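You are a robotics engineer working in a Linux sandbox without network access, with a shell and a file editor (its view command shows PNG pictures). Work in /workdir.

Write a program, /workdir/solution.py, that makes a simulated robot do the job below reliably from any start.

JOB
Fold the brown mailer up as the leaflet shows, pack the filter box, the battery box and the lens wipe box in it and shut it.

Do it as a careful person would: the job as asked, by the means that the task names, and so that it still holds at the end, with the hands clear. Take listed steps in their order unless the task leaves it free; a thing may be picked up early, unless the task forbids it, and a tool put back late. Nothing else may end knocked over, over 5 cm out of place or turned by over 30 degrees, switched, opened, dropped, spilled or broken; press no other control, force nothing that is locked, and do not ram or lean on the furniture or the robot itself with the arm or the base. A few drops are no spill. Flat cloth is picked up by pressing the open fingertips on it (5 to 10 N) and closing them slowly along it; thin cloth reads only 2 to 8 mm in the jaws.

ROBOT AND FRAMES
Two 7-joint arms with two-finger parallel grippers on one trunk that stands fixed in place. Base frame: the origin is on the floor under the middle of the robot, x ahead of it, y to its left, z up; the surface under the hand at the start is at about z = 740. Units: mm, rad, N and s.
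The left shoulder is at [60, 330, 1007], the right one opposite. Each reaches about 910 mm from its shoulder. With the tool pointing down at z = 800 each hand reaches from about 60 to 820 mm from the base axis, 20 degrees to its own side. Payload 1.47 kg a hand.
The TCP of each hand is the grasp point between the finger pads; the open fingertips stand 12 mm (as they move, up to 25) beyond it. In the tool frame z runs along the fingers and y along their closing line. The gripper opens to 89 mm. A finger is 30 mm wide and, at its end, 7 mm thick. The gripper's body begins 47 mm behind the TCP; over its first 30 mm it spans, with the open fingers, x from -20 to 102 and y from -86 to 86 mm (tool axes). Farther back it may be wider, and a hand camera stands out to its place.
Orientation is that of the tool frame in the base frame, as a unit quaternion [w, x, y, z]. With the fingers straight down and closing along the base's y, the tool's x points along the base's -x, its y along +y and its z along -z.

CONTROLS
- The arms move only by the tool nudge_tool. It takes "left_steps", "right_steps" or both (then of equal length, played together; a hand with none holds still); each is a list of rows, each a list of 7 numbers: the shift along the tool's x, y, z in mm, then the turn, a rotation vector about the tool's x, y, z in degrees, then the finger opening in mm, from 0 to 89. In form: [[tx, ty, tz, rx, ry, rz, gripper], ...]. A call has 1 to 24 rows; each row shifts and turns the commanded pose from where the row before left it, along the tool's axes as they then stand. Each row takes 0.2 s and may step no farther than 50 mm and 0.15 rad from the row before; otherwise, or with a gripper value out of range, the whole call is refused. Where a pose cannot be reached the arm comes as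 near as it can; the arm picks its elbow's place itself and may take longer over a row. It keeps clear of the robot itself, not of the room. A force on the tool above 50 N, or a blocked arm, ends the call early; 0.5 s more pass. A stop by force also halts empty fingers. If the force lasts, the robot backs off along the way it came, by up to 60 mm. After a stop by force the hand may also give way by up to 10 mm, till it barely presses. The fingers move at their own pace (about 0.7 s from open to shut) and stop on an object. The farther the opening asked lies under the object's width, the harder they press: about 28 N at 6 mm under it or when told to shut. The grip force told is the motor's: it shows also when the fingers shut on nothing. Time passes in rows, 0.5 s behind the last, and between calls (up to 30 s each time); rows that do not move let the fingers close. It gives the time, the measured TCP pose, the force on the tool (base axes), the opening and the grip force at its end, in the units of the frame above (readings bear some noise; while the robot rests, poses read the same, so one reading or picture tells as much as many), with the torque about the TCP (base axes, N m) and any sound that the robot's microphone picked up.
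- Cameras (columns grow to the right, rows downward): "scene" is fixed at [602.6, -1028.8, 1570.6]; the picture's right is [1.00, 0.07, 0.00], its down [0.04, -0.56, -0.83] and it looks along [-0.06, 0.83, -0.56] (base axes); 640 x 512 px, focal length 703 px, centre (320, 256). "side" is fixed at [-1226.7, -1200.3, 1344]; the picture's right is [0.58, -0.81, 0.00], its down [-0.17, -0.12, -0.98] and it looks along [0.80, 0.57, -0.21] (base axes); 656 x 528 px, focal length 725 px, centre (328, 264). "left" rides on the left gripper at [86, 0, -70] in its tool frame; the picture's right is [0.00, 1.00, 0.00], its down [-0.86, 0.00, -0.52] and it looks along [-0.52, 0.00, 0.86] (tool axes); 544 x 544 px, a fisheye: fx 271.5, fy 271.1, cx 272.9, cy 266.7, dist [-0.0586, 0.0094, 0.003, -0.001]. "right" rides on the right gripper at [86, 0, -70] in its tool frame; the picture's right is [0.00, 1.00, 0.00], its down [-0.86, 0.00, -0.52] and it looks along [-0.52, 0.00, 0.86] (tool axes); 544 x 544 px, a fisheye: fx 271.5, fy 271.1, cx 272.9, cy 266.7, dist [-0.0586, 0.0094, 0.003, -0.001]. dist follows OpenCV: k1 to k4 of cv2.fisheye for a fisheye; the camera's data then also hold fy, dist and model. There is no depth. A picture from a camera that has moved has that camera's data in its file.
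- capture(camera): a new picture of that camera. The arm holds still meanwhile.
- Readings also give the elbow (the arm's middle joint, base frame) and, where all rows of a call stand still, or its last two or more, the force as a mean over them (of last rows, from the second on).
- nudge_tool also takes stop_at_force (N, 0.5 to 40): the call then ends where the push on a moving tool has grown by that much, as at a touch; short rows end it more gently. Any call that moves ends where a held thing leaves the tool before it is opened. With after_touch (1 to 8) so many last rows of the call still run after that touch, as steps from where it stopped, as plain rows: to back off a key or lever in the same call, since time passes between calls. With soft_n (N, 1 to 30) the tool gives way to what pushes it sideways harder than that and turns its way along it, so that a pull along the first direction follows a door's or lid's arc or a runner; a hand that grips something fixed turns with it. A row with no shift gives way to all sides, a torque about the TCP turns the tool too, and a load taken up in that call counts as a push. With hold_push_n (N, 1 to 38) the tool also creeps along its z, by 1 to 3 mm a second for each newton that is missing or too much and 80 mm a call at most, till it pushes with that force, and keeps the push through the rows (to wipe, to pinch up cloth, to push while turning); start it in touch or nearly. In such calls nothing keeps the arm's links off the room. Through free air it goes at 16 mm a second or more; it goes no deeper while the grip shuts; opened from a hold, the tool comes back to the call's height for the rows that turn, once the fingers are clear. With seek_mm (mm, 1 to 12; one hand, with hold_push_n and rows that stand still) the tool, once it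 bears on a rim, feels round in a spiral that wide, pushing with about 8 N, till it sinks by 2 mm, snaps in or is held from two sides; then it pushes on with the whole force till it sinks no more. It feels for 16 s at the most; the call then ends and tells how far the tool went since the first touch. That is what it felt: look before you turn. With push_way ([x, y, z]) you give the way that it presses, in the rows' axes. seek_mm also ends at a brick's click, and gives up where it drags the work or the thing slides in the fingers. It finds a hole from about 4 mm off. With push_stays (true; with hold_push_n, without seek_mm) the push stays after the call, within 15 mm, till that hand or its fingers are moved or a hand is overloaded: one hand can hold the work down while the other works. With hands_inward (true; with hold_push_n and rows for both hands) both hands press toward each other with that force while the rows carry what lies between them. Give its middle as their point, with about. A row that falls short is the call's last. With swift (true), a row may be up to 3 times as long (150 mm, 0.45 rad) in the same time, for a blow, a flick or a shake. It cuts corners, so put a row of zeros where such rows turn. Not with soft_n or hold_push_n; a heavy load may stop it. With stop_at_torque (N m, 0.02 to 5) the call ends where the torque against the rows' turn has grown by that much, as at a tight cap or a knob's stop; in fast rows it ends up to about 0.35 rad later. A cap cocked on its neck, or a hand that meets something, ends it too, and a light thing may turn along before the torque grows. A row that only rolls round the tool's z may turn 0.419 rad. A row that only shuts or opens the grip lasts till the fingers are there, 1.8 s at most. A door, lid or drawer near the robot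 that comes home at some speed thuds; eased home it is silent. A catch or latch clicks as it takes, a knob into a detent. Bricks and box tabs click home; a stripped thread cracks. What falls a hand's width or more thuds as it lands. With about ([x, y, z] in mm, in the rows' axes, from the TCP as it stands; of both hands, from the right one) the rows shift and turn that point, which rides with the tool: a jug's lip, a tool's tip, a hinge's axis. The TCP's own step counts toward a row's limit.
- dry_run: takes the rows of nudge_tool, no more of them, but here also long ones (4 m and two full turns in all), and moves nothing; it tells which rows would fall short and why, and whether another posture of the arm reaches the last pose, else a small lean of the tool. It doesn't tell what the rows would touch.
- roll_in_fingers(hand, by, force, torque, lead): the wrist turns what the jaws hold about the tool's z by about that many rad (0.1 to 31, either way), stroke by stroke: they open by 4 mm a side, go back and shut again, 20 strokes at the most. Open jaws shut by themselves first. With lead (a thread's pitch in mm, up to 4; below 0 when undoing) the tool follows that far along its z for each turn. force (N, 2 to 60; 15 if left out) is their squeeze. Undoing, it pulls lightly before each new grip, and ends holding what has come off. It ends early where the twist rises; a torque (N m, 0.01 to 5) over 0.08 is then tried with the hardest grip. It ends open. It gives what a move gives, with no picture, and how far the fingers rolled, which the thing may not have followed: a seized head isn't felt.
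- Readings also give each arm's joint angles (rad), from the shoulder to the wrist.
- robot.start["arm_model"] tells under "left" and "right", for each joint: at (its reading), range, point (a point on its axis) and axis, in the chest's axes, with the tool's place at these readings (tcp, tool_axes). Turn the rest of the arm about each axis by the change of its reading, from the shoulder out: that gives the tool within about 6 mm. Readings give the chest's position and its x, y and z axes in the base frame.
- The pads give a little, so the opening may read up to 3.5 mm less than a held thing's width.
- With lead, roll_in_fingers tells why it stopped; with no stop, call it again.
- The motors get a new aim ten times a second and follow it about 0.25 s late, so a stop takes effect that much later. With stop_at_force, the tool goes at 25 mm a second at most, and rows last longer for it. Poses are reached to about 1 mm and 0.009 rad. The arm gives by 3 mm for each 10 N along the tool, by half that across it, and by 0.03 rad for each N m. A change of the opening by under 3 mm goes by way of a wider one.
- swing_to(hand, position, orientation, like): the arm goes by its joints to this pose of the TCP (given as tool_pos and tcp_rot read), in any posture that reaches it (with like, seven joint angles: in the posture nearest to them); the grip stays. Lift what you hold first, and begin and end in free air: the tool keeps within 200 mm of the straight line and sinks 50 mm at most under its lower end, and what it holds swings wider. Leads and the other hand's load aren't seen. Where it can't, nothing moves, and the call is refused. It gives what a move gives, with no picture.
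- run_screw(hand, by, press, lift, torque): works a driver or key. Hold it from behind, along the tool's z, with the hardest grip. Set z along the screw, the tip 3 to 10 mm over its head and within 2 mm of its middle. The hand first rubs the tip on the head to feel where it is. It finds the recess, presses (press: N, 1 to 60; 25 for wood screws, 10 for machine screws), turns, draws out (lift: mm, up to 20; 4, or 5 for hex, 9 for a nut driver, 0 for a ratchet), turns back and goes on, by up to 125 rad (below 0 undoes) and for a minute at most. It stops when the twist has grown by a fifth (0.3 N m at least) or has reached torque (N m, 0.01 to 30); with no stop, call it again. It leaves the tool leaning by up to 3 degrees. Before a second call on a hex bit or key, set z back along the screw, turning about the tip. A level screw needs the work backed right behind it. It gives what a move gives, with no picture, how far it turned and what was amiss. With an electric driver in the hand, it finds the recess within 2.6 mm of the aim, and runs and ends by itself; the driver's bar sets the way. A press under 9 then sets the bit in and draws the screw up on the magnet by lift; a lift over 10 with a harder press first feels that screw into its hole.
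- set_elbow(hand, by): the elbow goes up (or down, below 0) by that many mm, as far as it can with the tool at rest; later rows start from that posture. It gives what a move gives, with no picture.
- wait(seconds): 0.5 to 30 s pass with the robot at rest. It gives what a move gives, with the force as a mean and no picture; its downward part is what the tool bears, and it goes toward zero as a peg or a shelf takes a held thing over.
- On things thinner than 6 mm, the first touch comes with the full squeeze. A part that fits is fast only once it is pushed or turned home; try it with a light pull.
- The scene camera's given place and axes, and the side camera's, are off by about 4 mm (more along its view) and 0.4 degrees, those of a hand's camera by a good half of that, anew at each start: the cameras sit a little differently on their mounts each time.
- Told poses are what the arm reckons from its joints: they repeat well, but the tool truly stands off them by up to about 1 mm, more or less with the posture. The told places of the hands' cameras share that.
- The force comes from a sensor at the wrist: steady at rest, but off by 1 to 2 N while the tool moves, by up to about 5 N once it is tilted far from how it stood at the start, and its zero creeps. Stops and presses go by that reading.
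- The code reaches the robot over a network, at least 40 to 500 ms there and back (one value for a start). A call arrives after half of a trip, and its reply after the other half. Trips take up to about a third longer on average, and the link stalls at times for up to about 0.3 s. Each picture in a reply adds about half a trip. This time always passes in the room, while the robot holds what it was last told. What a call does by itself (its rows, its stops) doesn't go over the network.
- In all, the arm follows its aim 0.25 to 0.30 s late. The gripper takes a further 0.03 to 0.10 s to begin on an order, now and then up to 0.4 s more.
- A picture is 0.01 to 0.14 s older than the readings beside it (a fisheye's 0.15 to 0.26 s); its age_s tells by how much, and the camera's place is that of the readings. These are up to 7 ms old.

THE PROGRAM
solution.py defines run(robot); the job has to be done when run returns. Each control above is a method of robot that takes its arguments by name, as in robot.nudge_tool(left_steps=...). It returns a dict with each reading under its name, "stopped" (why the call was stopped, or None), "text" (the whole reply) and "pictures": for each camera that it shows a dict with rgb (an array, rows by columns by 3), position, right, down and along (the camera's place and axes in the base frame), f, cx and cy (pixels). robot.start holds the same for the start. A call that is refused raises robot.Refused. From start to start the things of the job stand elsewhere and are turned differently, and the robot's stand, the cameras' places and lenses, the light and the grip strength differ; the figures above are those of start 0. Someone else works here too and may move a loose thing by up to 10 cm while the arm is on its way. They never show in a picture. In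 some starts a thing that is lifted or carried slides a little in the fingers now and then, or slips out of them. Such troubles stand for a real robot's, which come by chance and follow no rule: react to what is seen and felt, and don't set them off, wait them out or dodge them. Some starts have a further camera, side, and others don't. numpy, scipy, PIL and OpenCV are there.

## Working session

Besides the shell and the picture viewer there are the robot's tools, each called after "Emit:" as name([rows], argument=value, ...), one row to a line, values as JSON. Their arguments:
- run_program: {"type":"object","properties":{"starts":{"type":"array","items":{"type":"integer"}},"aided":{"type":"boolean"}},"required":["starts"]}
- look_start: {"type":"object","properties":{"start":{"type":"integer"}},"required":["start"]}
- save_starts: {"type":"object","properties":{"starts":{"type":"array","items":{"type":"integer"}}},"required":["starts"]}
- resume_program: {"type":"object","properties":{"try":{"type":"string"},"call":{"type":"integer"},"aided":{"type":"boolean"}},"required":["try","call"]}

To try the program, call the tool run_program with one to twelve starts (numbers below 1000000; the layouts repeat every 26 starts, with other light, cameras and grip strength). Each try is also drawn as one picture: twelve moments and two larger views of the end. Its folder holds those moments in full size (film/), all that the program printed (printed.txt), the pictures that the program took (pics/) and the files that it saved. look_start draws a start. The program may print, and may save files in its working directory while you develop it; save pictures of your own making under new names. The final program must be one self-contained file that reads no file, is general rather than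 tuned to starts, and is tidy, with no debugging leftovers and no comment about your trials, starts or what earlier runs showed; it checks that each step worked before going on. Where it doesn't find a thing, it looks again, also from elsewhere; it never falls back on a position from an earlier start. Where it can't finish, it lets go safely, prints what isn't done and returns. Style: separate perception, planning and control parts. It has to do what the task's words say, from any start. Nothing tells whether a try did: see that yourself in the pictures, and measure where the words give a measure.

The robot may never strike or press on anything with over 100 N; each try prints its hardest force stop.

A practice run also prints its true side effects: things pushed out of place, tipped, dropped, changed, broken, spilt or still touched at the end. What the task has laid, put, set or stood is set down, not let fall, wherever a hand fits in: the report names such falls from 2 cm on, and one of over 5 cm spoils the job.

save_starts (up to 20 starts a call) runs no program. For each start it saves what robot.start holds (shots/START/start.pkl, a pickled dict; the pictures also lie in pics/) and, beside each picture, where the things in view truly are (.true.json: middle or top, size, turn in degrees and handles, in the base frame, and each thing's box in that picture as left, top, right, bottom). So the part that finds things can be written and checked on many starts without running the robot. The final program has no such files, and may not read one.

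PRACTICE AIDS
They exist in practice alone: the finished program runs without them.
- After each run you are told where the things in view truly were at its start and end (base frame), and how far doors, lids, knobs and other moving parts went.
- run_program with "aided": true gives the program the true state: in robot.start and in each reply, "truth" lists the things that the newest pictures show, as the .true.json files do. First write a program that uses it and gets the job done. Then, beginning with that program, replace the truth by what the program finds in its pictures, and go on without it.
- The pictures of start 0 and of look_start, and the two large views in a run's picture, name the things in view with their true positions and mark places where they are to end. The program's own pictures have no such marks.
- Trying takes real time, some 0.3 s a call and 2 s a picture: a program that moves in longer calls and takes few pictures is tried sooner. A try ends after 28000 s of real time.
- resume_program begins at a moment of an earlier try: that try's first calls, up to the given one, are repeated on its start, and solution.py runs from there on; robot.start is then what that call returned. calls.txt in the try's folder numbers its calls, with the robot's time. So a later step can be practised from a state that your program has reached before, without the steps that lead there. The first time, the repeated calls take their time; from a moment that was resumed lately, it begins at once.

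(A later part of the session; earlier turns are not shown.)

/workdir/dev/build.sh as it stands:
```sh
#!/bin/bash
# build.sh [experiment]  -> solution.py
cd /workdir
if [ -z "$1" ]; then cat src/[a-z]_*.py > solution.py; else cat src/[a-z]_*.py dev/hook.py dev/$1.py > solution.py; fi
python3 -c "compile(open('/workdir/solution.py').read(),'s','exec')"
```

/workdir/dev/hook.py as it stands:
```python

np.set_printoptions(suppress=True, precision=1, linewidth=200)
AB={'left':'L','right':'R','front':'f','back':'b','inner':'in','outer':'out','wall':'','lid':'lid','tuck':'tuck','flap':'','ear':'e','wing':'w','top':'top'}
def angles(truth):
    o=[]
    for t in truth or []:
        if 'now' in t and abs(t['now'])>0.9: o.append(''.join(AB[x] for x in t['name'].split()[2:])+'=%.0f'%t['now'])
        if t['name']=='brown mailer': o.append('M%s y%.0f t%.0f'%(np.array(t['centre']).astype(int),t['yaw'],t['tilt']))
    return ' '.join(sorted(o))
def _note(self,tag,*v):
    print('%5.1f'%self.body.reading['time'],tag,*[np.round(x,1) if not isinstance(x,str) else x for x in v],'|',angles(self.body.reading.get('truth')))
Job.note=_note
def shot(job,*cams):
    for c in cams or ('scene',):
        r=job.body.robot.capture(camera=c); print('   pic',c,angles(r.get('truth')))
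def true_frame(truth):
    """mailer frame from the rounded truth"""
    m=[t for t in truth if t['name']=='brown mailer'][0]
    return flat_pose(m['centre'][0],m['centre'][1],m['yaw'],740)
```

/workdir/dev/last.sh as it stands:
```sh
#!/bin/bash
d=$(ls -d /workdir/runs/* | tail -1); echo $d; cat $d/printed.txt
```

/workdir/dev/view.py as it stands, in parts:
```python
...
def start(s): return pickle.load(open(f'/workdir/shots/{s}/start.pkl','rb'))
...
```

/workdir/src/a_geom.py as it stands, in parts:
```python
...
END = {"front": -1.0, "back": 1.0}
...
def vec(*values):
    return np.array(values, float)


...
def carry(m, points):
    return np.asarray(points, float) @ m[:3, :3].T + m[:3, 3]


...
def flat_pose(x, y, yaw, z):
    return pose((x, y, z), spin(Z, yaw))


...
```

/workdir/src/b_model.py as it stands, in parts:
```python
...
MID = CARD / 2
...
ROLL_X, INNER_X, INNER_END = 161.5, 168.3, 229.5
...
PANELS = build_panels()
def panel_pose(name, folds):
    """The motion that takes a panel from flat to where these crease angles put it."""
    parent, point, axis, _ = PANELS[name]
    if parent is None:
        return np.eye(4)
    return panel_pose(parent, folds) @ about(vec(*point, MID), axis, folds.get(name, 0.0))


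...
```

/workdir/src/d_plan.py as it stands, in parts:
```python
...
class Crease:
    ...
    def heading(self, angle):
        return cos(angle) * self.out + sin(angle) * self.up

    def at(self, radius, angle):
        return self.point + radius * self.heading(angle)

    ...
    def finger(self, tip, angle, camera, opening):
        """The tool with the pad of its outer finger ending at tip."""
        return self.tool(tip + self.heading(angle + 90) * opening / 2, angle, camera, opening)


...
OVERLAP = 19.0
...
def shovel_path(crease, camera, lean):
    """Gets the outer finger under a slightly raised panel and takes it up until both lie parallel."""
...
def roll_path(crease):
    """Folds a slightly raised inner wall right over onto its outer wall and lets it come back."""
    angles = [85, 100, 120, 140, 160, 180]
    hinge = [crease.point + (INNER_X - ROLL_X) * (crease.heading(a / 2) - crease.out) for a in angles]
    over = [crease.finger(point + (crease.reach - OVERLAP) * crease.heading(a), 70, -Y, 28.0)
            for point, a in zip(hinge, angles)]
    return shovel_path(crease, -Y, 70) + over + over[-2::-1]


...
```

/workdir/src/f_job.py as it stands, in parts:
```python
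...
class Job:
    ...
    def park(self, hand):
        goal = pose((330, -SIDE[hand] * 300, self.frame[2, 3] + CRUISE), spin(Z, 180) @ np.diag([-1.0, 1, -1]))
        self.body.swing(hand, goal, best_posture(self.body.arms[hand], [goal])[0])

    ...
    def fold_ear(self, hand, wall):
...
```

```bash
cd /workdir; grep -n capture runs/021_start8/calls.txt
python3 - <<'E'
s=open('dev/hook.py').read()
a=s.index('def true_frame')
s=s[:a]+'''def true_folds(truth):
    f={}
    for t in truth:
        if 'now' in t:
            n=t['name'][13:].replace(' wall top',' top').replace(' wall','').replace('lid wing','wing').replace(' flap','')
            f[n]=t['now']
    return f
def true_frame(truth):
    """mailer frame from the rounded truth"""
    m=[t for t in truth if t['name']=='brown mailer'][0]
    f=true_folds(truth); P=[((0,0,0),m['centre'])]
    for t,n in zip([t for t in truth if 'now' in t],f):
        if n in('front','back','left outer','right outer') or (n.split()[-1] in('top','inner') and n.split()[0]+' outer' in f):
            P.append((carry(panel_pose(PANELS[n][0],f),vec(*PANELS[n][1],MID)),t['pivot']))
    a=np.array([p for p,_ in P],float); b=np.array([p for _,p in P],float)
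    r=least_squares(lambda v:np.r_[(carry(flat_pose(*v,740),a)-b)[:,:2].ravel(),v[2]-m['yaw']],[*m['centre'][:2],m['yaw']]).x
    return flat_pose(*r,740)
def refresh(job,cam='scene'):
    t=job.body.robot.capture(camera=cam)['truth']; print('   ',angles(t)); job.frame=true_frame(t); job.folds.update(true_folds(t))
def begin(robot):
    job=Job(robot); job.frame=true_frame(robot.start['truth']); job.folds=true_folds(robot.start['truth']); return job
'''
open('dev/hook.py','w').write(s)
s=open('src/d_plan.py').read()
s=s.replace("angles = [85, 100, 120, 140, 160, 180]","angles = [85, 100, 115, 130, 145]")
s=s.replace('''    hinge = [crease.point + (INNER_X - ROLL_X) * (crease.heading(a / 2) - crease.out) for a in angles]
    over = [crease.finger(point + (crease.reach - OVERLAP) * crease.heading(a), 70, -Y, 28.0)
            for point, a in zip(hinge, angles)]
    return shovel_path(crease, -Y, 70) + over + over[-2::-1]''','''    over = [crease.finger(crease.at(crease.reach - OVERLAP, a), 75, -Y, 28.0) for a in angles + angles[-2::-1] + [70]]
    return shovel_path(crease, -Y, 75) + over''')
open('src/d_plan.py','w').write(s)
E
cat > dev/x1.py <<'E'
def run(robot):
    job=begin(robot)
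    try:
        for h in ('right','left'):
            for w in END: job.fold_ear(h,w)
            job.park(h)
        refresh(job)
    except Trouble as e: print('TROUBLE',e); shot(job)
E
dev/build.sh x1; sed -n 50,64p runs/021_start8/calls.txt
```

```text
24:24 62.9 s capture
49:49 118.1 s capture
85:85 178.1 s capture
119:119 236.5 s capture
50 121.3 s swing_to
51 123.7 s nudge_tool
52 125.3 s nudge_tool
53 126.9 s nudge_tool
54 128.3 s nudge_tool
55 132.7 s swing_to
56 135.1 s nudge_tool
57 136.7 s nudge_tool
58 138.4 s nudge_tool
59 139.2 s nudge_tool
60 140.0 s nudge_tool
61 140.8 s nudge_tool
62 143.2 s nudge_tool
63 146.2 s nudge_tool
64 148.2 s nudge_tool
```

Emit:
resume_program(try="021_start8", call=48, aided=true)

```text
start 8: the program ran to its end; ended at 183 s after 39 calls; force stops 0; side effects: none; picture: runs/022_start8/film.png
truly, at the start (base frame, mm): brown mailer middle [519.0, -3.0, 741.0], turned -88.0 degrees; filter box middle [422.0, 283.0, 748.0], turned 164.0 degrees; brown mailer inside top [523.0, -2.0, 743.0], turned -88.0 degrees; battery box middle [412.0, -294.0, 751.0], turned -157.0 degrees; lens wipe box middle [686.0, -254.0, 749.0], turned 56.0 degrees; brown mailer right inner wall middle [526.0, -202.0, 741.0], turned to 0.0 degrees (shut 90.0, open 0.0); brown mailer right wall top middle [525.0, -167.0, 741.0], turned to 0.0 degrees (shut 90.0, open 0.0); brown mailer right front ear middle [432.0, -128.0, 741.0], turned to -0.0 degrees (shut 90.0, open 0.0); brown mailer right outer wall middle [524.0, -133.0, 741.0], turned to 0.0 degrees (shut 90.0, open 0.0); brown mailer right back ear middle [615.0, -122.0, 741.0], turned to 0.0 degrees (shut 90.0, open 0.0); brown mailer left front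 ear middle [423.0, 116.0, 741.0], turned to -0.0 degrees (shut 90.0, open 0.0); brown mailer front wall middle [426.0, -6.0, 741.0], turned to 0.0 degrees (shut 90.0, open 0.0); brown mailer left outer wall middle [515.0, 127.0, 741.0], turned to 0.0 degrees (shut 90.0, open 0.0); brown mailer left wall top middle [513.0, 162.0, 741.0], turned to 0.0 degrees (shut 90.0, open 0.0); brown mailer left inner wall middle [512.0, 196.0, 741.0], turned to 0.0 degrees (shut 90.0, open 0.0); brown mailer right lid wing middle [708.0, -106.0, 741.0], turned to 0.0 degrees (shut 90.0, open 0.0)
truly, at the end (base frame, mm): brown mailer middle [582.0, 42.0, 741.0], turned -89.0 degrees; filter box middle [422.0, 283.0, 748.0], turned 164.0 degrees; brown mailer inside top [586.0, 42.0, 743.0], turned -89.0 degrees; battery box middle [412.0, -294.0, 751.0], turned -157.0 degrees; lens wipe box middle [686.0, -254.0, 749.0], turned 56.0 degrees; brown mailer left front ear middle [507.0, 163.0, 769.0], turned to 0.0 degrees (shut 90.0, open 0.0); brown mailer right front ear middle [518.0, -80.0, 773.0], turned to 20.1 degrees (shut 90.0, open 0.0); brown mailer left inner wall middle [580.0, 241.0, 742.0], turned to -0.0 degrees (shut 90.0, open 0.0); brown mailer left wall top middle [580.0, 206.0, 742.0], turned to -0.0 degrees (shut 90.0, open 0.0); brown mailer left outer wall middle [581.0, 172.0, 742.0], turned to 0.0 degrees (shut 90.0, open 0.0); brown mailer front wall middle [508.0, 41.0, 770.0], turned to 66.4 degrees (shut 90.0, open 0.0); brown mailer right inner wall middle [584.0, -158.0, 742.0], turned to -0.0 degrees (shut 90.0, open 0.0)
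truly, parts that move: brown mailer right inner wall turns from 90 (shut) to 0 (open) degrees: 0 at the start, 0 to 0 on the way, -0 at the end; brown mailer right wall top turns from 90 (shut) to 0 (open) degrees: 0 at the start, 0 to 0 on the way, 0 at the end; brown mailer right front ear turns from 90 (shut) to 0 (open) degrees: -0 at the start, -0 to 68.7 on the way, 20.1 at the end; brown mailer right outer wall turns from 90 (shut) to 0 (open) degrees: 0 at the start, 0 to 0.5 on the way, 0 at the end; brown mailer right back ear turns from 90 (shut) to 0 (open) degrees: 0 at the start, -0.1 to 72.1 on the way, 13.8 at the end; brown mailer left front ear turns from 90 (shut) to 0 (open) degrees: -0 at the start, -0 to -0 on the way, 0 at the end; brown mailer front wall turns from 90 (shut) to 0 (open) degrees: 0 at the start, -0.1 to 132 on the way, 66.4 at the end; brown mailer left outer wall turns from 90 (shut) to 0 (open) degrees: 0 at the start, 0 to 0.2 on the way, 0 at the end
124.3 ear [-1.   0.3 -0.4] | M[524   0 742] y-87 t0 Rbe=14 Rfe=23 b=58 f=65
125.7 ear [-0.6  0.   0.6] | M[539  14 741] y-85 t0 Rbe=14 Rfe=26 b=55 f=65
126.9 ear [-0.5 -0.2 -0.1] | M[552  31 743] y-86 t1 Rbe=14 Rfe=24 b=55 f=65
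128.3 ear [-0.4 -0.4  0.8] | M[562  50 741] y-89 t0 Rbe=14 Rfe=22 b=54 f=65
129.7 ear [-1.  -0.1  0.3] | M[563  50 741] y-89 t0 Rbe=14 Rfe=20 b=54 f=65
130.8 ear [-0.5 -0.2  0.4] | M[563  50 741] y-89 t0 Rbe=14 Rfe=20 b=54 f=65
138.5 ear [-0.5  0.7 -1.4] | M[563  50 741] y-89 t0 Rbe=14 Rfe=20 b=54 f=65
140.0 ear [-0.4  0.7 -0.7] | M[563  50 741] y-89 t0 Rbe=14 Rfe=20 b=54 f=65
141.2 ear [-0.5  0.1 -0.4] | M[563  50 741] y-89 t0 Rbe=14 Rfe=20 b=54 f=65
142.6 ear [ 0.   0.2 -0.7] | M[563  50 741] y-89 t0 Rbe=14 Rfe=20 b=54 f=65
144.0 ear [-0.2  0.6 -0.5] | M[563  50 741] y-89 t0 Rbe=14 Rfe=20 b=54 f=65
145.2 ear [-0.3  0.7 -0.4] | M[563  50 741] y-89 t0 Rbe=14 Rfe=20 b=54 f=65
157.1 ear [-1.5 -0.5 -0.8] | M[563  50 741] y-89 t0 Rfe=20 b=54 f=65
158.4 ear [-0.3 -0.6  0.4] | M[570  48 741] y-89 t0 Rfe=20 b=54 f=66
159.6 ear [-0.2 -0.2  0.3] | M[581  43 741] y-90 t0 Rfe=20 b=53 f=66
161.0 ear [-0.6  0.1 -0.1] | M[582  42 741] y-89 t0 Rfe=20 b=53 f=66
162.4 ear [-0.5 -0.3 -0.1] | M[582  42 741] y-89 t0 Rfe=20 b=53 f=66
163.6 ear [-0.2 -0.1  0. ] | M[582  42 741] y-89 t0 Rfe=20 b=53 f=66
171.2 ear [-1.7  0.7  0.1] | M[582  42 741] y-89 t0 Rbe=14 Rfe=20 b=53 f=66
172.6 ear [-1.   0.9  0.3] | M[582  42 741] y-89 t0 Rfe=20 b=53 f=66
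173.8 ear [-1.2  0.9 -0.1] | M[582  42 741] y-89 t0 Rfe=20 b=53 f=66
175.1 ear [-0.3  0.3  0.1] | M[582  42 741] y-89 t0 Rfe=20 b=53 f=66
176.5 ear [-0.7  0.6 -0.1] | M[582  42 741] y-89 t0 Rfe=20 b=53 f=66
177.7 ear [-0.4  0.4  0.6] | M[582  42 741] y-89 t0 Rfe=20 b=53 f=66
    M[582  42 741] y-89 t0 Rfe=20 f=66
```

```bash
cd /workdir; dev/last.sh | head -30 | cut -c1-150
```

```text
/workdir/runs/022_start8
124.3 ear [-1.   0.3 -0.4] | M[524   0 742] y-87 t0 Rbe=14 Rfe=23 b=58 f=65
125.7 ear [-0.6  0.   0.6] | M[539  14 741] y-85 t0 Rbe=14 Rfe=26 b=55 f=65
126.9 ear [-0.5 -0.2 -0.1] | M[552  31 743] y-86 t1 Rbe=14 Rfe=24 b=55 f=65
128.3 ear [-0.4 -0.4  0.8] | M[562  50 741] y-89 t0 Rbe=14 Rfe=22 b=54 f=65
129.7 ear [-1.  -0.1  0.3] | M[563  50 741] y-89 t0 Rbe=14 Rfe=20 b=54 f=65
130.8 ear [-0.5 -0.2  0.4] | M[563  50 741] y-89 t0 Rbe=14 Rfe=20 b=54 f=65
138.5 ear [-0.5  0.7 -1.4] | M[563  50 741] y-89 t0 Rbe=14 Rfe=20 b=54 f=65
140.0 ear [-0.4  0.7 -0.7] | M[563  50 741] y-89 t0 Rbe=14 Rfe=20 b=54 f=65
141.2 ear [-0.5  0.1 -0.4] | M[563  50 741] y-89 t0 Rbe=14 Rfe=20 b=54 f=65
142.6 ear [ 0.   0.2 -0.7] | M[563  50 741] y-89 t0 Rbe=14 Rfe=20 b=54 f=65
144.0 ear [-0.2  0.6 -0.5] | M[563  50 741] y-89 t0 Rbe=14 Rfe=20 b=54 f=65
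145.2 ear [-0.3  0.7 -0.4] | M[563  50 741] y-89 t0 Rbe=14 Rfe=20 b=54 f=65
157.1 ear [-1.5 -0.5 -0.8] | M[563  50 741] y-89 t0 Rfe=20 b=54 f=65
158.4 ear [-0.3 -0.6  0.4] | M[570  48 741] y-89 t0 Rfe=20 b=54 f=66
159.6 ear [-0.2 -0.2  0.3] | M[581  43 741] y-90 t0 Rfe=20 b=53 f=66
161.0 ear [-0.6  0.1 -0.1] | M[582  42 741] y-89 t0 Rfe=20 b=53 f=66
162.4 ear [-0.5 -0.3 -0.1] | M[582  42 741] y-89 t0 Rfe=20 b=53 f=66
163.6 ear [-0.2 -0.1  0. ] | M[582  42 741] y-89 t0 Rfe=20 b=53 f=66
171.2 ear [-1.7  0.7  0.1] | M[582  42 741] y-89 t0 Rbe=14 Rfe=20 b=53 f=66
172.6 ear [-1.   0.9  0.3] | M[582  42 741] y-89 t0 Rfe=20 b=53 f=66
173.8 ear [-1.2  0.9 -0.1] | M[582  42 741] y-89 t0 Rfe=20 b=53 f=66
175.1 ear [-0.3  0.3  0.1] | M[582  42 741] y-89 t0 Rfe=20 b=53 f=66
176.5 ear [-0.7  0.6 -0.1] | M[582  42 741] y-89 t0 Rfe=20 b=53 f=66
177.7 ear [-0.4  0.4  0.6] | M[582  42 741] y-89 t0 Rfe=20 b=53 f=66
    M[582  42 741] y-89 t0 Rfe=20 f=66
```

```bash
cd /workdir; ls; ls src dev runs | head -100
```

```text
dev
pics
runs
shots
solution.py
src
start0
dev:
a.png
b.png
build.sh
cam.py
e1.py
hook.py
last.sh
lib0.py
m.png
mont.py
view.py
x1.py
x2.py

runs:
003_start8
004_start8
005_start8
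006_start8
007_start8
008_start8
009_start8
010_start8
011_start8
012_start8
013_start8
014_start8
015_start8
016_start8
017_start8
018_start8
019_start8
020_start8
021_start8
022_start8

src:
a_geom.py
b_model.py
c_see.py
d_plan.py
e_control.py
f_job.py
```

```bash
cd /workdir; cat src/a_geom.py src/b_model.py src/c_see.py
```

```text
"""Folds the brown mailer, packs the three small boxes in it and shuts it.

Parts: geometry and models, perception, planning, control, and the job itself.
Lengths are in mm, forces in N, angles in degrees (joint angles in rad).
"""
import math

import cv2
import numpy as np
from scipy.optimize import least_squares
from scipy.spatial.transform import Rotation

# ---------------------------------------------------------------------------
# Geometry
# ---------------------------------------------------------------------------

HANDS = ("left", "right")
SIDE = {"left": -1.0, "right": 1.0}
END = {"front": -1.0, "back": 1.0}
OTHER = {"left": "right", "right": "left"}
X, Y, Z = np.eye(3)


class Trouble(Exception):
    """A step did not work and could not be put right."""


def vec(*values):
    return np.array(values, float)


def unit(v):
    return v / np.linalg.norm(v)


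def sin(angle):
    return math.sin(math.radians(angle))


def cos(angle):
    return math.cos(math.radians(angle))


def wrap(angle, period=360.0):
    return (angle + period / 2) % period - period / 2


def ramp(t, ts, values):
    return float(np.interp(t, ts, values))


def spin(axis, angle):
    """Rotation matrix about a unit axis."""
    x, y, z = axis
    k = np.array([[0, -z, y], [z, 0, -x], [-y, x, 0]])
    return np.eye(3) + sin(angle) * k + (1 - cos(angle)) * k @ k


def pose(position=(0, 0, 0), rotation=None):
    m = np.eye(4)
    m[:3, 3] = position
    if rotation is not None:
        m[:3, :3] = rotation
    return m


def about(point, axis, angle):
    """The motion that turns space about a line."""
    r = spin(axis, angle)
    return pose(np.asarray(point) - r @ point, r)


def inverse(m):
    return pose(-m[:3, :3].T @ m[:3, 3], m[:3, :3].T)


def carry(m, points):
    return np.asarray(points, float) @ m[:3, :3].T + m[:3, 3]


def rotvec(r):
    return Rotation.from_matrix(r).as_rotvec()


def blend(a, b, t):
    turn = Rotation.from_rotvec(t * rotvec(a[:3, :3].T @ b[:3, :3])).as_matrix()
    return pose(a[:3, 3] + t * (b[:3, 3] - a[:3, 3]), a[:3, :3] @ turn)


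def apart(a, b):
    """Distance and angle between two poses."""
    return (float(np.linalg.norm(a[:3, 3] - b[:3, 3])),
            math.degrees(np.linalg.norm(rotvec(a[:3, :3].T @ b[:3, :3]))))


def flat_pose(x, y, yaw, z):
    return pose((x, y, z), spin(Z, yaw))


def yaw_of(m):
    return math.degrees(math.atan2(m[1, 0], m[0, 0]))


# ---------------------------------------------------------------------------
# Models: the mailer, the gripper, the arm
# ---------------------------------------------------------------------------
# The mailer's frame lies on the table under the middle of its floor: x toward its
# right side wall, y toward its lid.

OPEN = 89.0
SIDE_STIFFNESS, END_STIFFNESS = 1.4, 3.3
CARD = 3.0
MID = CARD / 2
FLOOR_X, FLOOR_Y, WALL = 98.3, 61.5, 63.0
EAR_X, EAR_END = 95.0, 151.5
ROLL_X, INNER_X, INNER_END = 161.5, 168.3, 229.5
LID_Y, TUCK_Y, TUCK_END = 124.4, 244.2, 301.0
WING_X, WING_END = 87.0, 141.0


def mirrored(points):
    return [(-x, y) for x, y in reversed(points)]


def build_panels():
    """name: (parent, point on the crease, its axis, outline when flat)."""
    notch = [(11 * cos(a), -LID_Y + 11 * sin(a)) for a in (180, 135, 90, 45, 0)]
    tuck = [(83, TUCK_Y), (83, 283), (80.5, 292), (74, 298.5), (65, TUCK_END)]
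    panels = {
        "floor": (None, None, None, [(-FLOOR_X, -FLOOR_Y), (FLOOR_X, -FLOOR_Y),
                                     (FLOOR_X, FLOOR_Y), (-FLOOR_X, FLOOR_Y)]),
        "front": ("floor", (0, -FLOOR_Y), -X, [(-EAR_X, -FLOOR_Y), (-EAR_X, -LID_Y), *notch,
                                               (EAR_X, -LID_Y), (EAR_X, -FLOOR_Y)]),
        "back": ("floor", (0, FLOOR_Y), X, [(-EAR_X, FLOOR_Y), (EAR_X, FLOOR_Y),
                                            (EAR_X, LID_Y), (-EAR_X, LID_Y)]),
        "lid": ("back", (0, LID_Y), X, [(-WING_X, LID_Y), (WING_X, LID_Y),
                                        (WING_X, TUCK_Y), (-WING_X, TUCK_Y)]),
        "tuck": ("lid", (0, TUCK_Y), X, tuck + mirrored(tuck)),
    }
    ear = [(EAR_X, 63.5), (148, 64), (EAR_END, 68), (EAR_END, 107), (127, 120), (EAR_X, 123)]
    wing = [(WING_X, 126), (100, 129), (112, 138), (124, 152), (WING_END, 180),
            (WING_END, 219), (WING_X, 237)]
    right = {
        "back ear": ("back", EAR_X, ear),
        "front ear": ("front", EAR_X, [(x, -y) for x, y in reversed(ear)]),
        "wing": ("lid", WING_X, wing),
        "outer": ("floor", FLOOR_X, [(FLOOR_X, -62.5), (ROLL_X, -62.5), (ROLL_X, 62.5), (FLOOR_X, 62.5)]),
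        "top": ("{} outer", ROLL_X, [(ROLL_X, -58.5), (INNER_X, -58.5), (INNER_X, 58.5), (ROLL_X, 58.5)]),
        "inner": ("{} top", INNER_X, [(INNER_X, -58.5), (INNER_END, -55.3), (INNER_END, 55.3), (INNER_X, 58.5)]),
    }
    for hand, s in SIDE.items():
        for name, (parent, x, outline) in right.items():
            panels[f"{hand} {name}"] = (parent.format(hand), (s * x, 0), -s * Y,
                                        outline if s > 0 else mirrored(outline))
    return panels


PANELS = build_panels()


def panel_pose(name, folds):
    """The motion that takes a panel from flat to where these crease angles put it."""
    parent, point, axis, _ = PANELS[name]
    if parent is None:
        return np.eye(4)
    return panel_pose(parent, folds) @ about(vec(*point, MID), axis, folds.get(name, 0.0))


def tip_reach(opening):
    """How far the fingertips stand beyond the TCP."""
    return math.sqrt(55.0 ** 2 - (opening / 2 - 9.0) ** 2) - 30.0


class Arm:
    """Kinematics of one arm, in the base frame."""

    def __init__(self, start, hand):
        model = start["arm_model"][hand]
        chest = pose(start["chest position"], np.array(start["chest axes"], float).T)
        self.zero = np.array(model["at"])
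        self.low, self.high = np.array(model["range"]).T
        self.points = carry(chest, model["point"])
        self.axes = np.array([unit(chest[:3, :3] @ a) for a in model["axis"]])
        turn = Rotation.from_matrix(np.array(model["tool_axes"]).T).as_matrix()
        self.tool = chest @ pose(model["tcp"], turn)

    def forward(self, joints):
        """The tool's pose, the joints' places and their axes."""
        m, points, axes = np.eye(4), [], []
        for point, axis, turn in zip(self.points, self.axes, np.degrees(joints - self.zero)):
            points.append(m[:3, :3] @ point + m[:3, 3])
            axes.append(m[:3, :3] @ axis)
            m = m @ about(point, axis, turn)
        return m @ self.tool, np.array(points), np.array(axes)

    def solve(self, goal, joints, rounds=40):
        """The nearest joint angles that reach a pose, and by how much they miss it."""
        joints = np.array(joints, float)
        for _ in range(rounds):
            tool, points, axes = self.forward(joints)
            miss = np.r_[goal[:3, 3] - tool[:3, 3], 200 * rotvec(goal[:3, :3] @ tool[:3, :3].T)]
            if np.linalg.norm(miss) < 0.3:
                break
            jac = np.vstack([np.cross(axes, tool[:3, 3] - points).T, 200 * axes.T])
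            step = jac.T @ np.linalg.solve(jac @ jac.T + 25 * np.eye(6), miss)
            joints = np.clip(joints + step * min(1.0, 0.4 / np.abs(step).max()), self.low, self.high)
        return joints, float(np.linalg.norm(miss))

# ---------------------------------------------------------------------------
# Perception
# ---------------------------------------------------------------------------

class Camera:
    """One picture with its lens and its place."""

    def __init__(self, picture):
        self.rgb = picture["rgb"]
        self.place = np.array(picture["position"], float)
        self.axes = np.array([picture["right"], picture["down"], picture["along"]], float)
        self.focal = vec(picture["f"], picture.get("fy", picture["f"]))
        self.centre = vec(picture["cx"], picture["cy"])
        self.bend = picture["dist"] if picture.get("model") == "fisheye" else None
```

```bash
cd /workdir; cat src/d_plan.py src/e_control.py
```

```text
# ---------------------------------------------------------------------------
# Planning
# ---------------------------------------------------------------------------
# A path is a list of (tool pose, opening). Paths for the mailer are in the mailer's frame.

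CRUISE = 330.0
ELBOW_LIMIT = 385.0


def tool_pose(tip, back, camera, opening=0.0):
    """The tool with the middle between its fingertips at tip and its body toward back."""
    z = -unit(back)
    x = unit(camera - z * (camera @ z))
    return pose(tip - z * tip_reach(opening), np.column_stack([x, np.cross(z, x), z]))


def shifted(m, shift):
    return pose(m[:3, 3] + shift, m[:3, :3])


def resting(m):
    """The pose raised until the corners of the shut fingertips are as high as their middle was."""
    return shifted(m, (15 * abs(m[2, 0]) + 5 * abs(m[2, 1])) * Z)


def drawn_back(m, distance):
    return shifted(m, -distance * m[:3, 2])


def upright(m, height):
    """The pose over this one at that height, with the tool pointing down."""
    axis = np.cross(m[:3, 2], -Z)
    lean = math.degrees(math.atan2(np.linalg.norm(axis), -m[2, 2]))
    turn = spin(unit(axis), lean) if lean > 1e-3 else np.eye(3)
    return pose((m[0, 3], m[1, 3], height), turn @ m[:3, :3])


def steps_along(poses, step=60.0, turn=15.0):
    dense = [poses[0]]
    for goal in poses[1:]:
        begin = dense[-1]
        distance, angle = apart(begin, goal)
        count = round(max(distance / step, angle / turn))
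        dense += [blend(begin, goal, i / count) for i in range(1, count + 1)]
    return dense


def strain(arm, joints, poses):
    """How badly an arm that starts at these joint angles would follow the poses."""
    worst = 0.0
    for goal in poses:
        after, miss = arm.solve(goal, joints, 12)
        margin = np.minimum(after - arm.low, arm.high - after).min()
        outward = arm.forward(after)[1][2:, 1].max()
        worst = max(worst, miss + 10 * max(0.0, 0.25 - margin) + 0.05 * max(0.0, outward - ELBOW_LIMIT)
                    + 4 * max(0.0, np.abs(after - joints).max() - 0.4) + 0.1 * abs(after[2]))
        joints = after
    return worst


def best_posture(arm, poses):
    """Joint angles at the first pose from which the arm follows the rest best, and their strain."""
    poses, options = steps_along(poses), []
    for twist in (0.0, -0.5, 0.5, -1.0, 1.0):
        for roll in (-2.0, 0.0, 2.0):
            joints, miss = arm.solve(poses[0], [0.6 - twist, 0.0, twist, 1.8, 0.0, 1.3, roll])
            if miss < 1.0 and all(np.abs(joints - known).max() > 0.2 for _, known in options):
                options.append((strain(arm, joints, poses), joints))
    if not options:
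        return None, math.inf
    cost, joints = min(options, key=lambda option: option[0])
    return joints, cost


class Crease:
    """A crease seen along its axis: places and tool poses at a radius and an angle from it."""

    def __init__(self, name, folds=None, along=0.0):
        parent, point, axis, outline = PANELS[name]
        out = np.cross(Z, axis)
        self.reach = max((vec(*corner, 0) - vec(*point, 0)) @ out for corner in outline)
        m = panel_pose(parent, folds or {})
        self.point = carry(m, vec(*point, MID) + along * np.abs(axis))
        self.axis, self.out, self.up = (m[:3, :3] @ v for v in (axis, out, Z))

    def heading(self, angle):
        return cos(angle) * self.out + sin(angle) * self.up

    def at(self, radius, angle):
        return self.point + radius * self.heading(angle)

    def tool(self, tip, angle, camera, opening):
        return tool_pose(tip, self.heading(angle), camera, opening), opening

    def finger(self, tip, angle, camera, opening):
        """The tool with the pad of its outer finger ending at tip."""
        return self.tool(tip + self.heading(angle + 90) * opening / 2, angle, camera, opening)


LIFT_OPENING = 40.0
LIFT_LEAN = 82.0
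OVERLAP = 19.0
REST = 67.0


def lifting_path(crease, camera, drop):
    """Raises a flat panel by the friction of a pad that bears on its edge, and lets it spring back."""
    stops = [(-5, 5), (-5, 15), (-4.5, 30), (-4, 45), (-3.5, 60), (-3, 72), (-2, 55), (10, 42)]
    return [crease.finger(crease.at(crease.reach + r, a) - drop * Z, LIFT_LEAN, camera, LIFT_OPENING)
            for r, a in stops]


def shovel_path(crease, camera, lean):
    """Gets the outer finger under a slightly raised panel and takes it up until both lie parallel."""
    def under(angle, depth, gap):
        edge = crease.at(crease.reach, angle) - gap * crease.heading(lean + 90)
        return crease.finger(edge - depth * crease.heading(lean), lean, camera, LIFT_OPENING)
    return [under(33, -10, 13), under(33, OVERLAP - 3, 11), under(35, OVERLAP, 0),
            under((35 + lean) / 2, OVERLAP, 0), under(lean, OVERLAP, 0)]


def roll_path(crease):
    """Folds a slightly raised inner wall right over onto its outer wall and lets it come back."""
    angles = [85, 100, 115, 130, 145]
    over = [crease.finger(crease.at(crease.reach - OVERLAP, a), 75, -Y, 28.0) for a in angles + angles[-2::-1] + [70]]
    return shovel_path(crease, -Y, 75) + over


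def ear_grasp(wall, wall_angle, ear_angle, opening=0.0):
    """The right hand on a wall's right ear, slanted so that it keeps off the table."""
    end, ear = END[wall], f"right {wall} ear"
    flat = tool_pose(vec(EAR_X + 36, end * (FLOOR_Y + 32), MID), vec(cos(29), end * sin(29), 0), end * Y, opening)
    return panel_pose(ear, {wall: wall_angle, ear: ear_angle}) @ flat, opening


def wall_path(wall):
    """Overbends a wall by its ear, which has to lie flat by the time the wall is upright."""
    up = [(angle, ramp(angle, (0, 90), (60, 0))) for angle in (10, 20, 30, 45, 60, 75, 90, 105, 120, 132)]
    down = [(110, 0), (90, 0), (REST, 14)]
    return [ear_grasp(wall, *angles) for angles in up + down]


def ear_path(hand, wall):
    """Sweeps an ear inward with the shut fingers, which thread between the lid's wing and the roll."""
    mirror = vec(SIDE[hand], END[wall], 1)
    stops = [((142, 110, 33), (0.65, -0.1)), ((135, 78, 32), (0.4, -0.25)), ((126, 58, 34), (0.15, -0.28)),
             ((110, 45, 39), (0.1, -0.22)), ((86, 43, 41), (0.1, -0.2)), ((110, 45, 41), (0.1, -0.2)),
             ((130, 50, 46), (0.1, -0.2))]
    path = [(tool_pose(mirror * tip, mirror * (*lean, 1), mirror * (1, -0.35, 0)), 0.0) for tip, lean in stops]
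    return [(drawn_back(path[0][0], 70), 0.0)] + path


# ---------------------------------------------------------------------------
# Control
# ---------------------------------------------------------------------------

class Body:
    """The two arms: their readings, and moves given as tool poses in the base frame."""

    def __init__(self, robot):
        self.robot = robot
        self.reading = robot.start
        self.arms = {hand: Arm(robot.start, hand) for hand in HANDS}
        self.aim = {hand: self.pose(hand) for hand in HANDS}
        self.opening = {hand: min(OPEN, self.width(hand)) for hand in HANDS}

    def pose(self, hand):
        w, x, y, z = self.reading[hand + "_tcp_rot"]
        return pose(self.reading[hand + "_tool_pos"], Rotation.from_quat([x, y, z, w]).as_matrix())

    def force(self, hand):
        return np.array(self.reading[hand + "_force"], float)

    def torque(self, hand):
        return np.array(self.reading[hand + "_torque"], float)

    def width(self, hand):
        return float(self.reading[hand + "_width"])

    def joints(self, hand):
        return np.array(self.reading[hand + "_joint angles"], float)

    def picture(self, camera):
        return Camera(self.robot.capture(camera=camera)["pictures"][camera])

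    def wait(self, seconds=0.5):
        self.reading = self.robot.wait(seconds=seconds)

    def rows(self, paths, step, turn):
        """Cuts the paths (hand: [(pose, opening), ...]) into rows that are played together."""
        rows = {hand: [] for hand in paths}
        for stops in zip(*paths.values()):
            gaps = [apart(self.aim[hand], goal) for hand, (goal, _) in zip(paths, stops)]
            count = max(1, math.ceil(max(max(d / step, a / turn) for d, a in gaps) - 1e-6))
            for hand, (goal, opening) in zip(paths, stops):
                begin = self.aim[hand]
                if opening is not None:
                    self.opening[hand] = float(min(OPEN, max(0.0, opening)))
                for i in range(1, count + 1):
                    now = blend(begin, goal, i / count)
                    change = inverse(self.aim[hand]) @ now
                    rows[hand].append([*map(float, change[:3, 3]),
                                       *map(float, np.degrees(rotvec(change[:3, :3]))), self.opening[hand]])
                    self.aim[hand] = now
        return rows

    def move(self, paths, step=40.0, turn=8.0, **options):
        """Plays the paths. Returns why the move was stopped, or None."""
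        rows = self.rows(paths, step, turn)
        count = len(next(iter(rows.values())))
        size = math.ceil(count / math.ceil(count / 24))
        for first in range(0, count, size):
            steps = {hand + "_steps": rows[hand][first:first + size] for hand in rows}
            self.reading = self.robot.nudge_tool(**steps, **options)
            if self.reading["stopped"]:
                break
        if self.reading["stopped"] or "hold_push_n" in options:
            for hand in paths:
                self.aim[hand] = self.pose(hand)
        return self.reading["stopped"]

    def go(self, hand, path, **options):
        """A move of one hand that is not meant to be stopped."""
        self.together({hand: path}, **options)

    def together(self, paths, **options):
        stopped = self.move(paths, **options)
        if stopped:
            raise Trouble(f"a move was stopped: {stopped}")

    def touch(self, hand, goal, force=3.0, step=2.0):
        """Moves toward a pose until the hand feels something. Tells whether it did."""
        return bool(self.move({hand: [(goal, None)]}, step=step, stop_at_force=force))

    def grip(self, hand, opening):
        self.go(hand, [(self.aim[hand], opening)])

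    def press(self, hand, force):
        """From a touch, presses straight down and keeps it up. The arm would give outward under the load."""
        inward = unit((self.arms[hand].points[0] - self.aim[hand][:3, 3]) * (1, 1, 0))
        self.go(hand, [(shifted(self.aim[hand], force * (0.27 * inward - 0.5 * Z)), None)], step=3)
        self.go(hand, [(self.aim[hand], None)] * 4, hold_push_n=force, push_stays=True,
                push_way=[float(v) for v in -self.aim[hand][2, :3]])

    def swing(self, hand, goal, joints):
        x, y, z, w = Rotation.from_matrix(goal[:3, :3]).as_quat()
        self.reading = self.robot.swing_to(hand=hand, position=[float(v) for v in goal[:3, 3]],
                                           orientation=[float(v) for v in (w, x, y, z)],
                                           like=[float(v) for v in joints])
        self.aim[hand] = self.pose(hand)
        if self.reading["stopped"]:
            raise Trouble(f"a swing was stopped: {self.reading['stopped']}")
```

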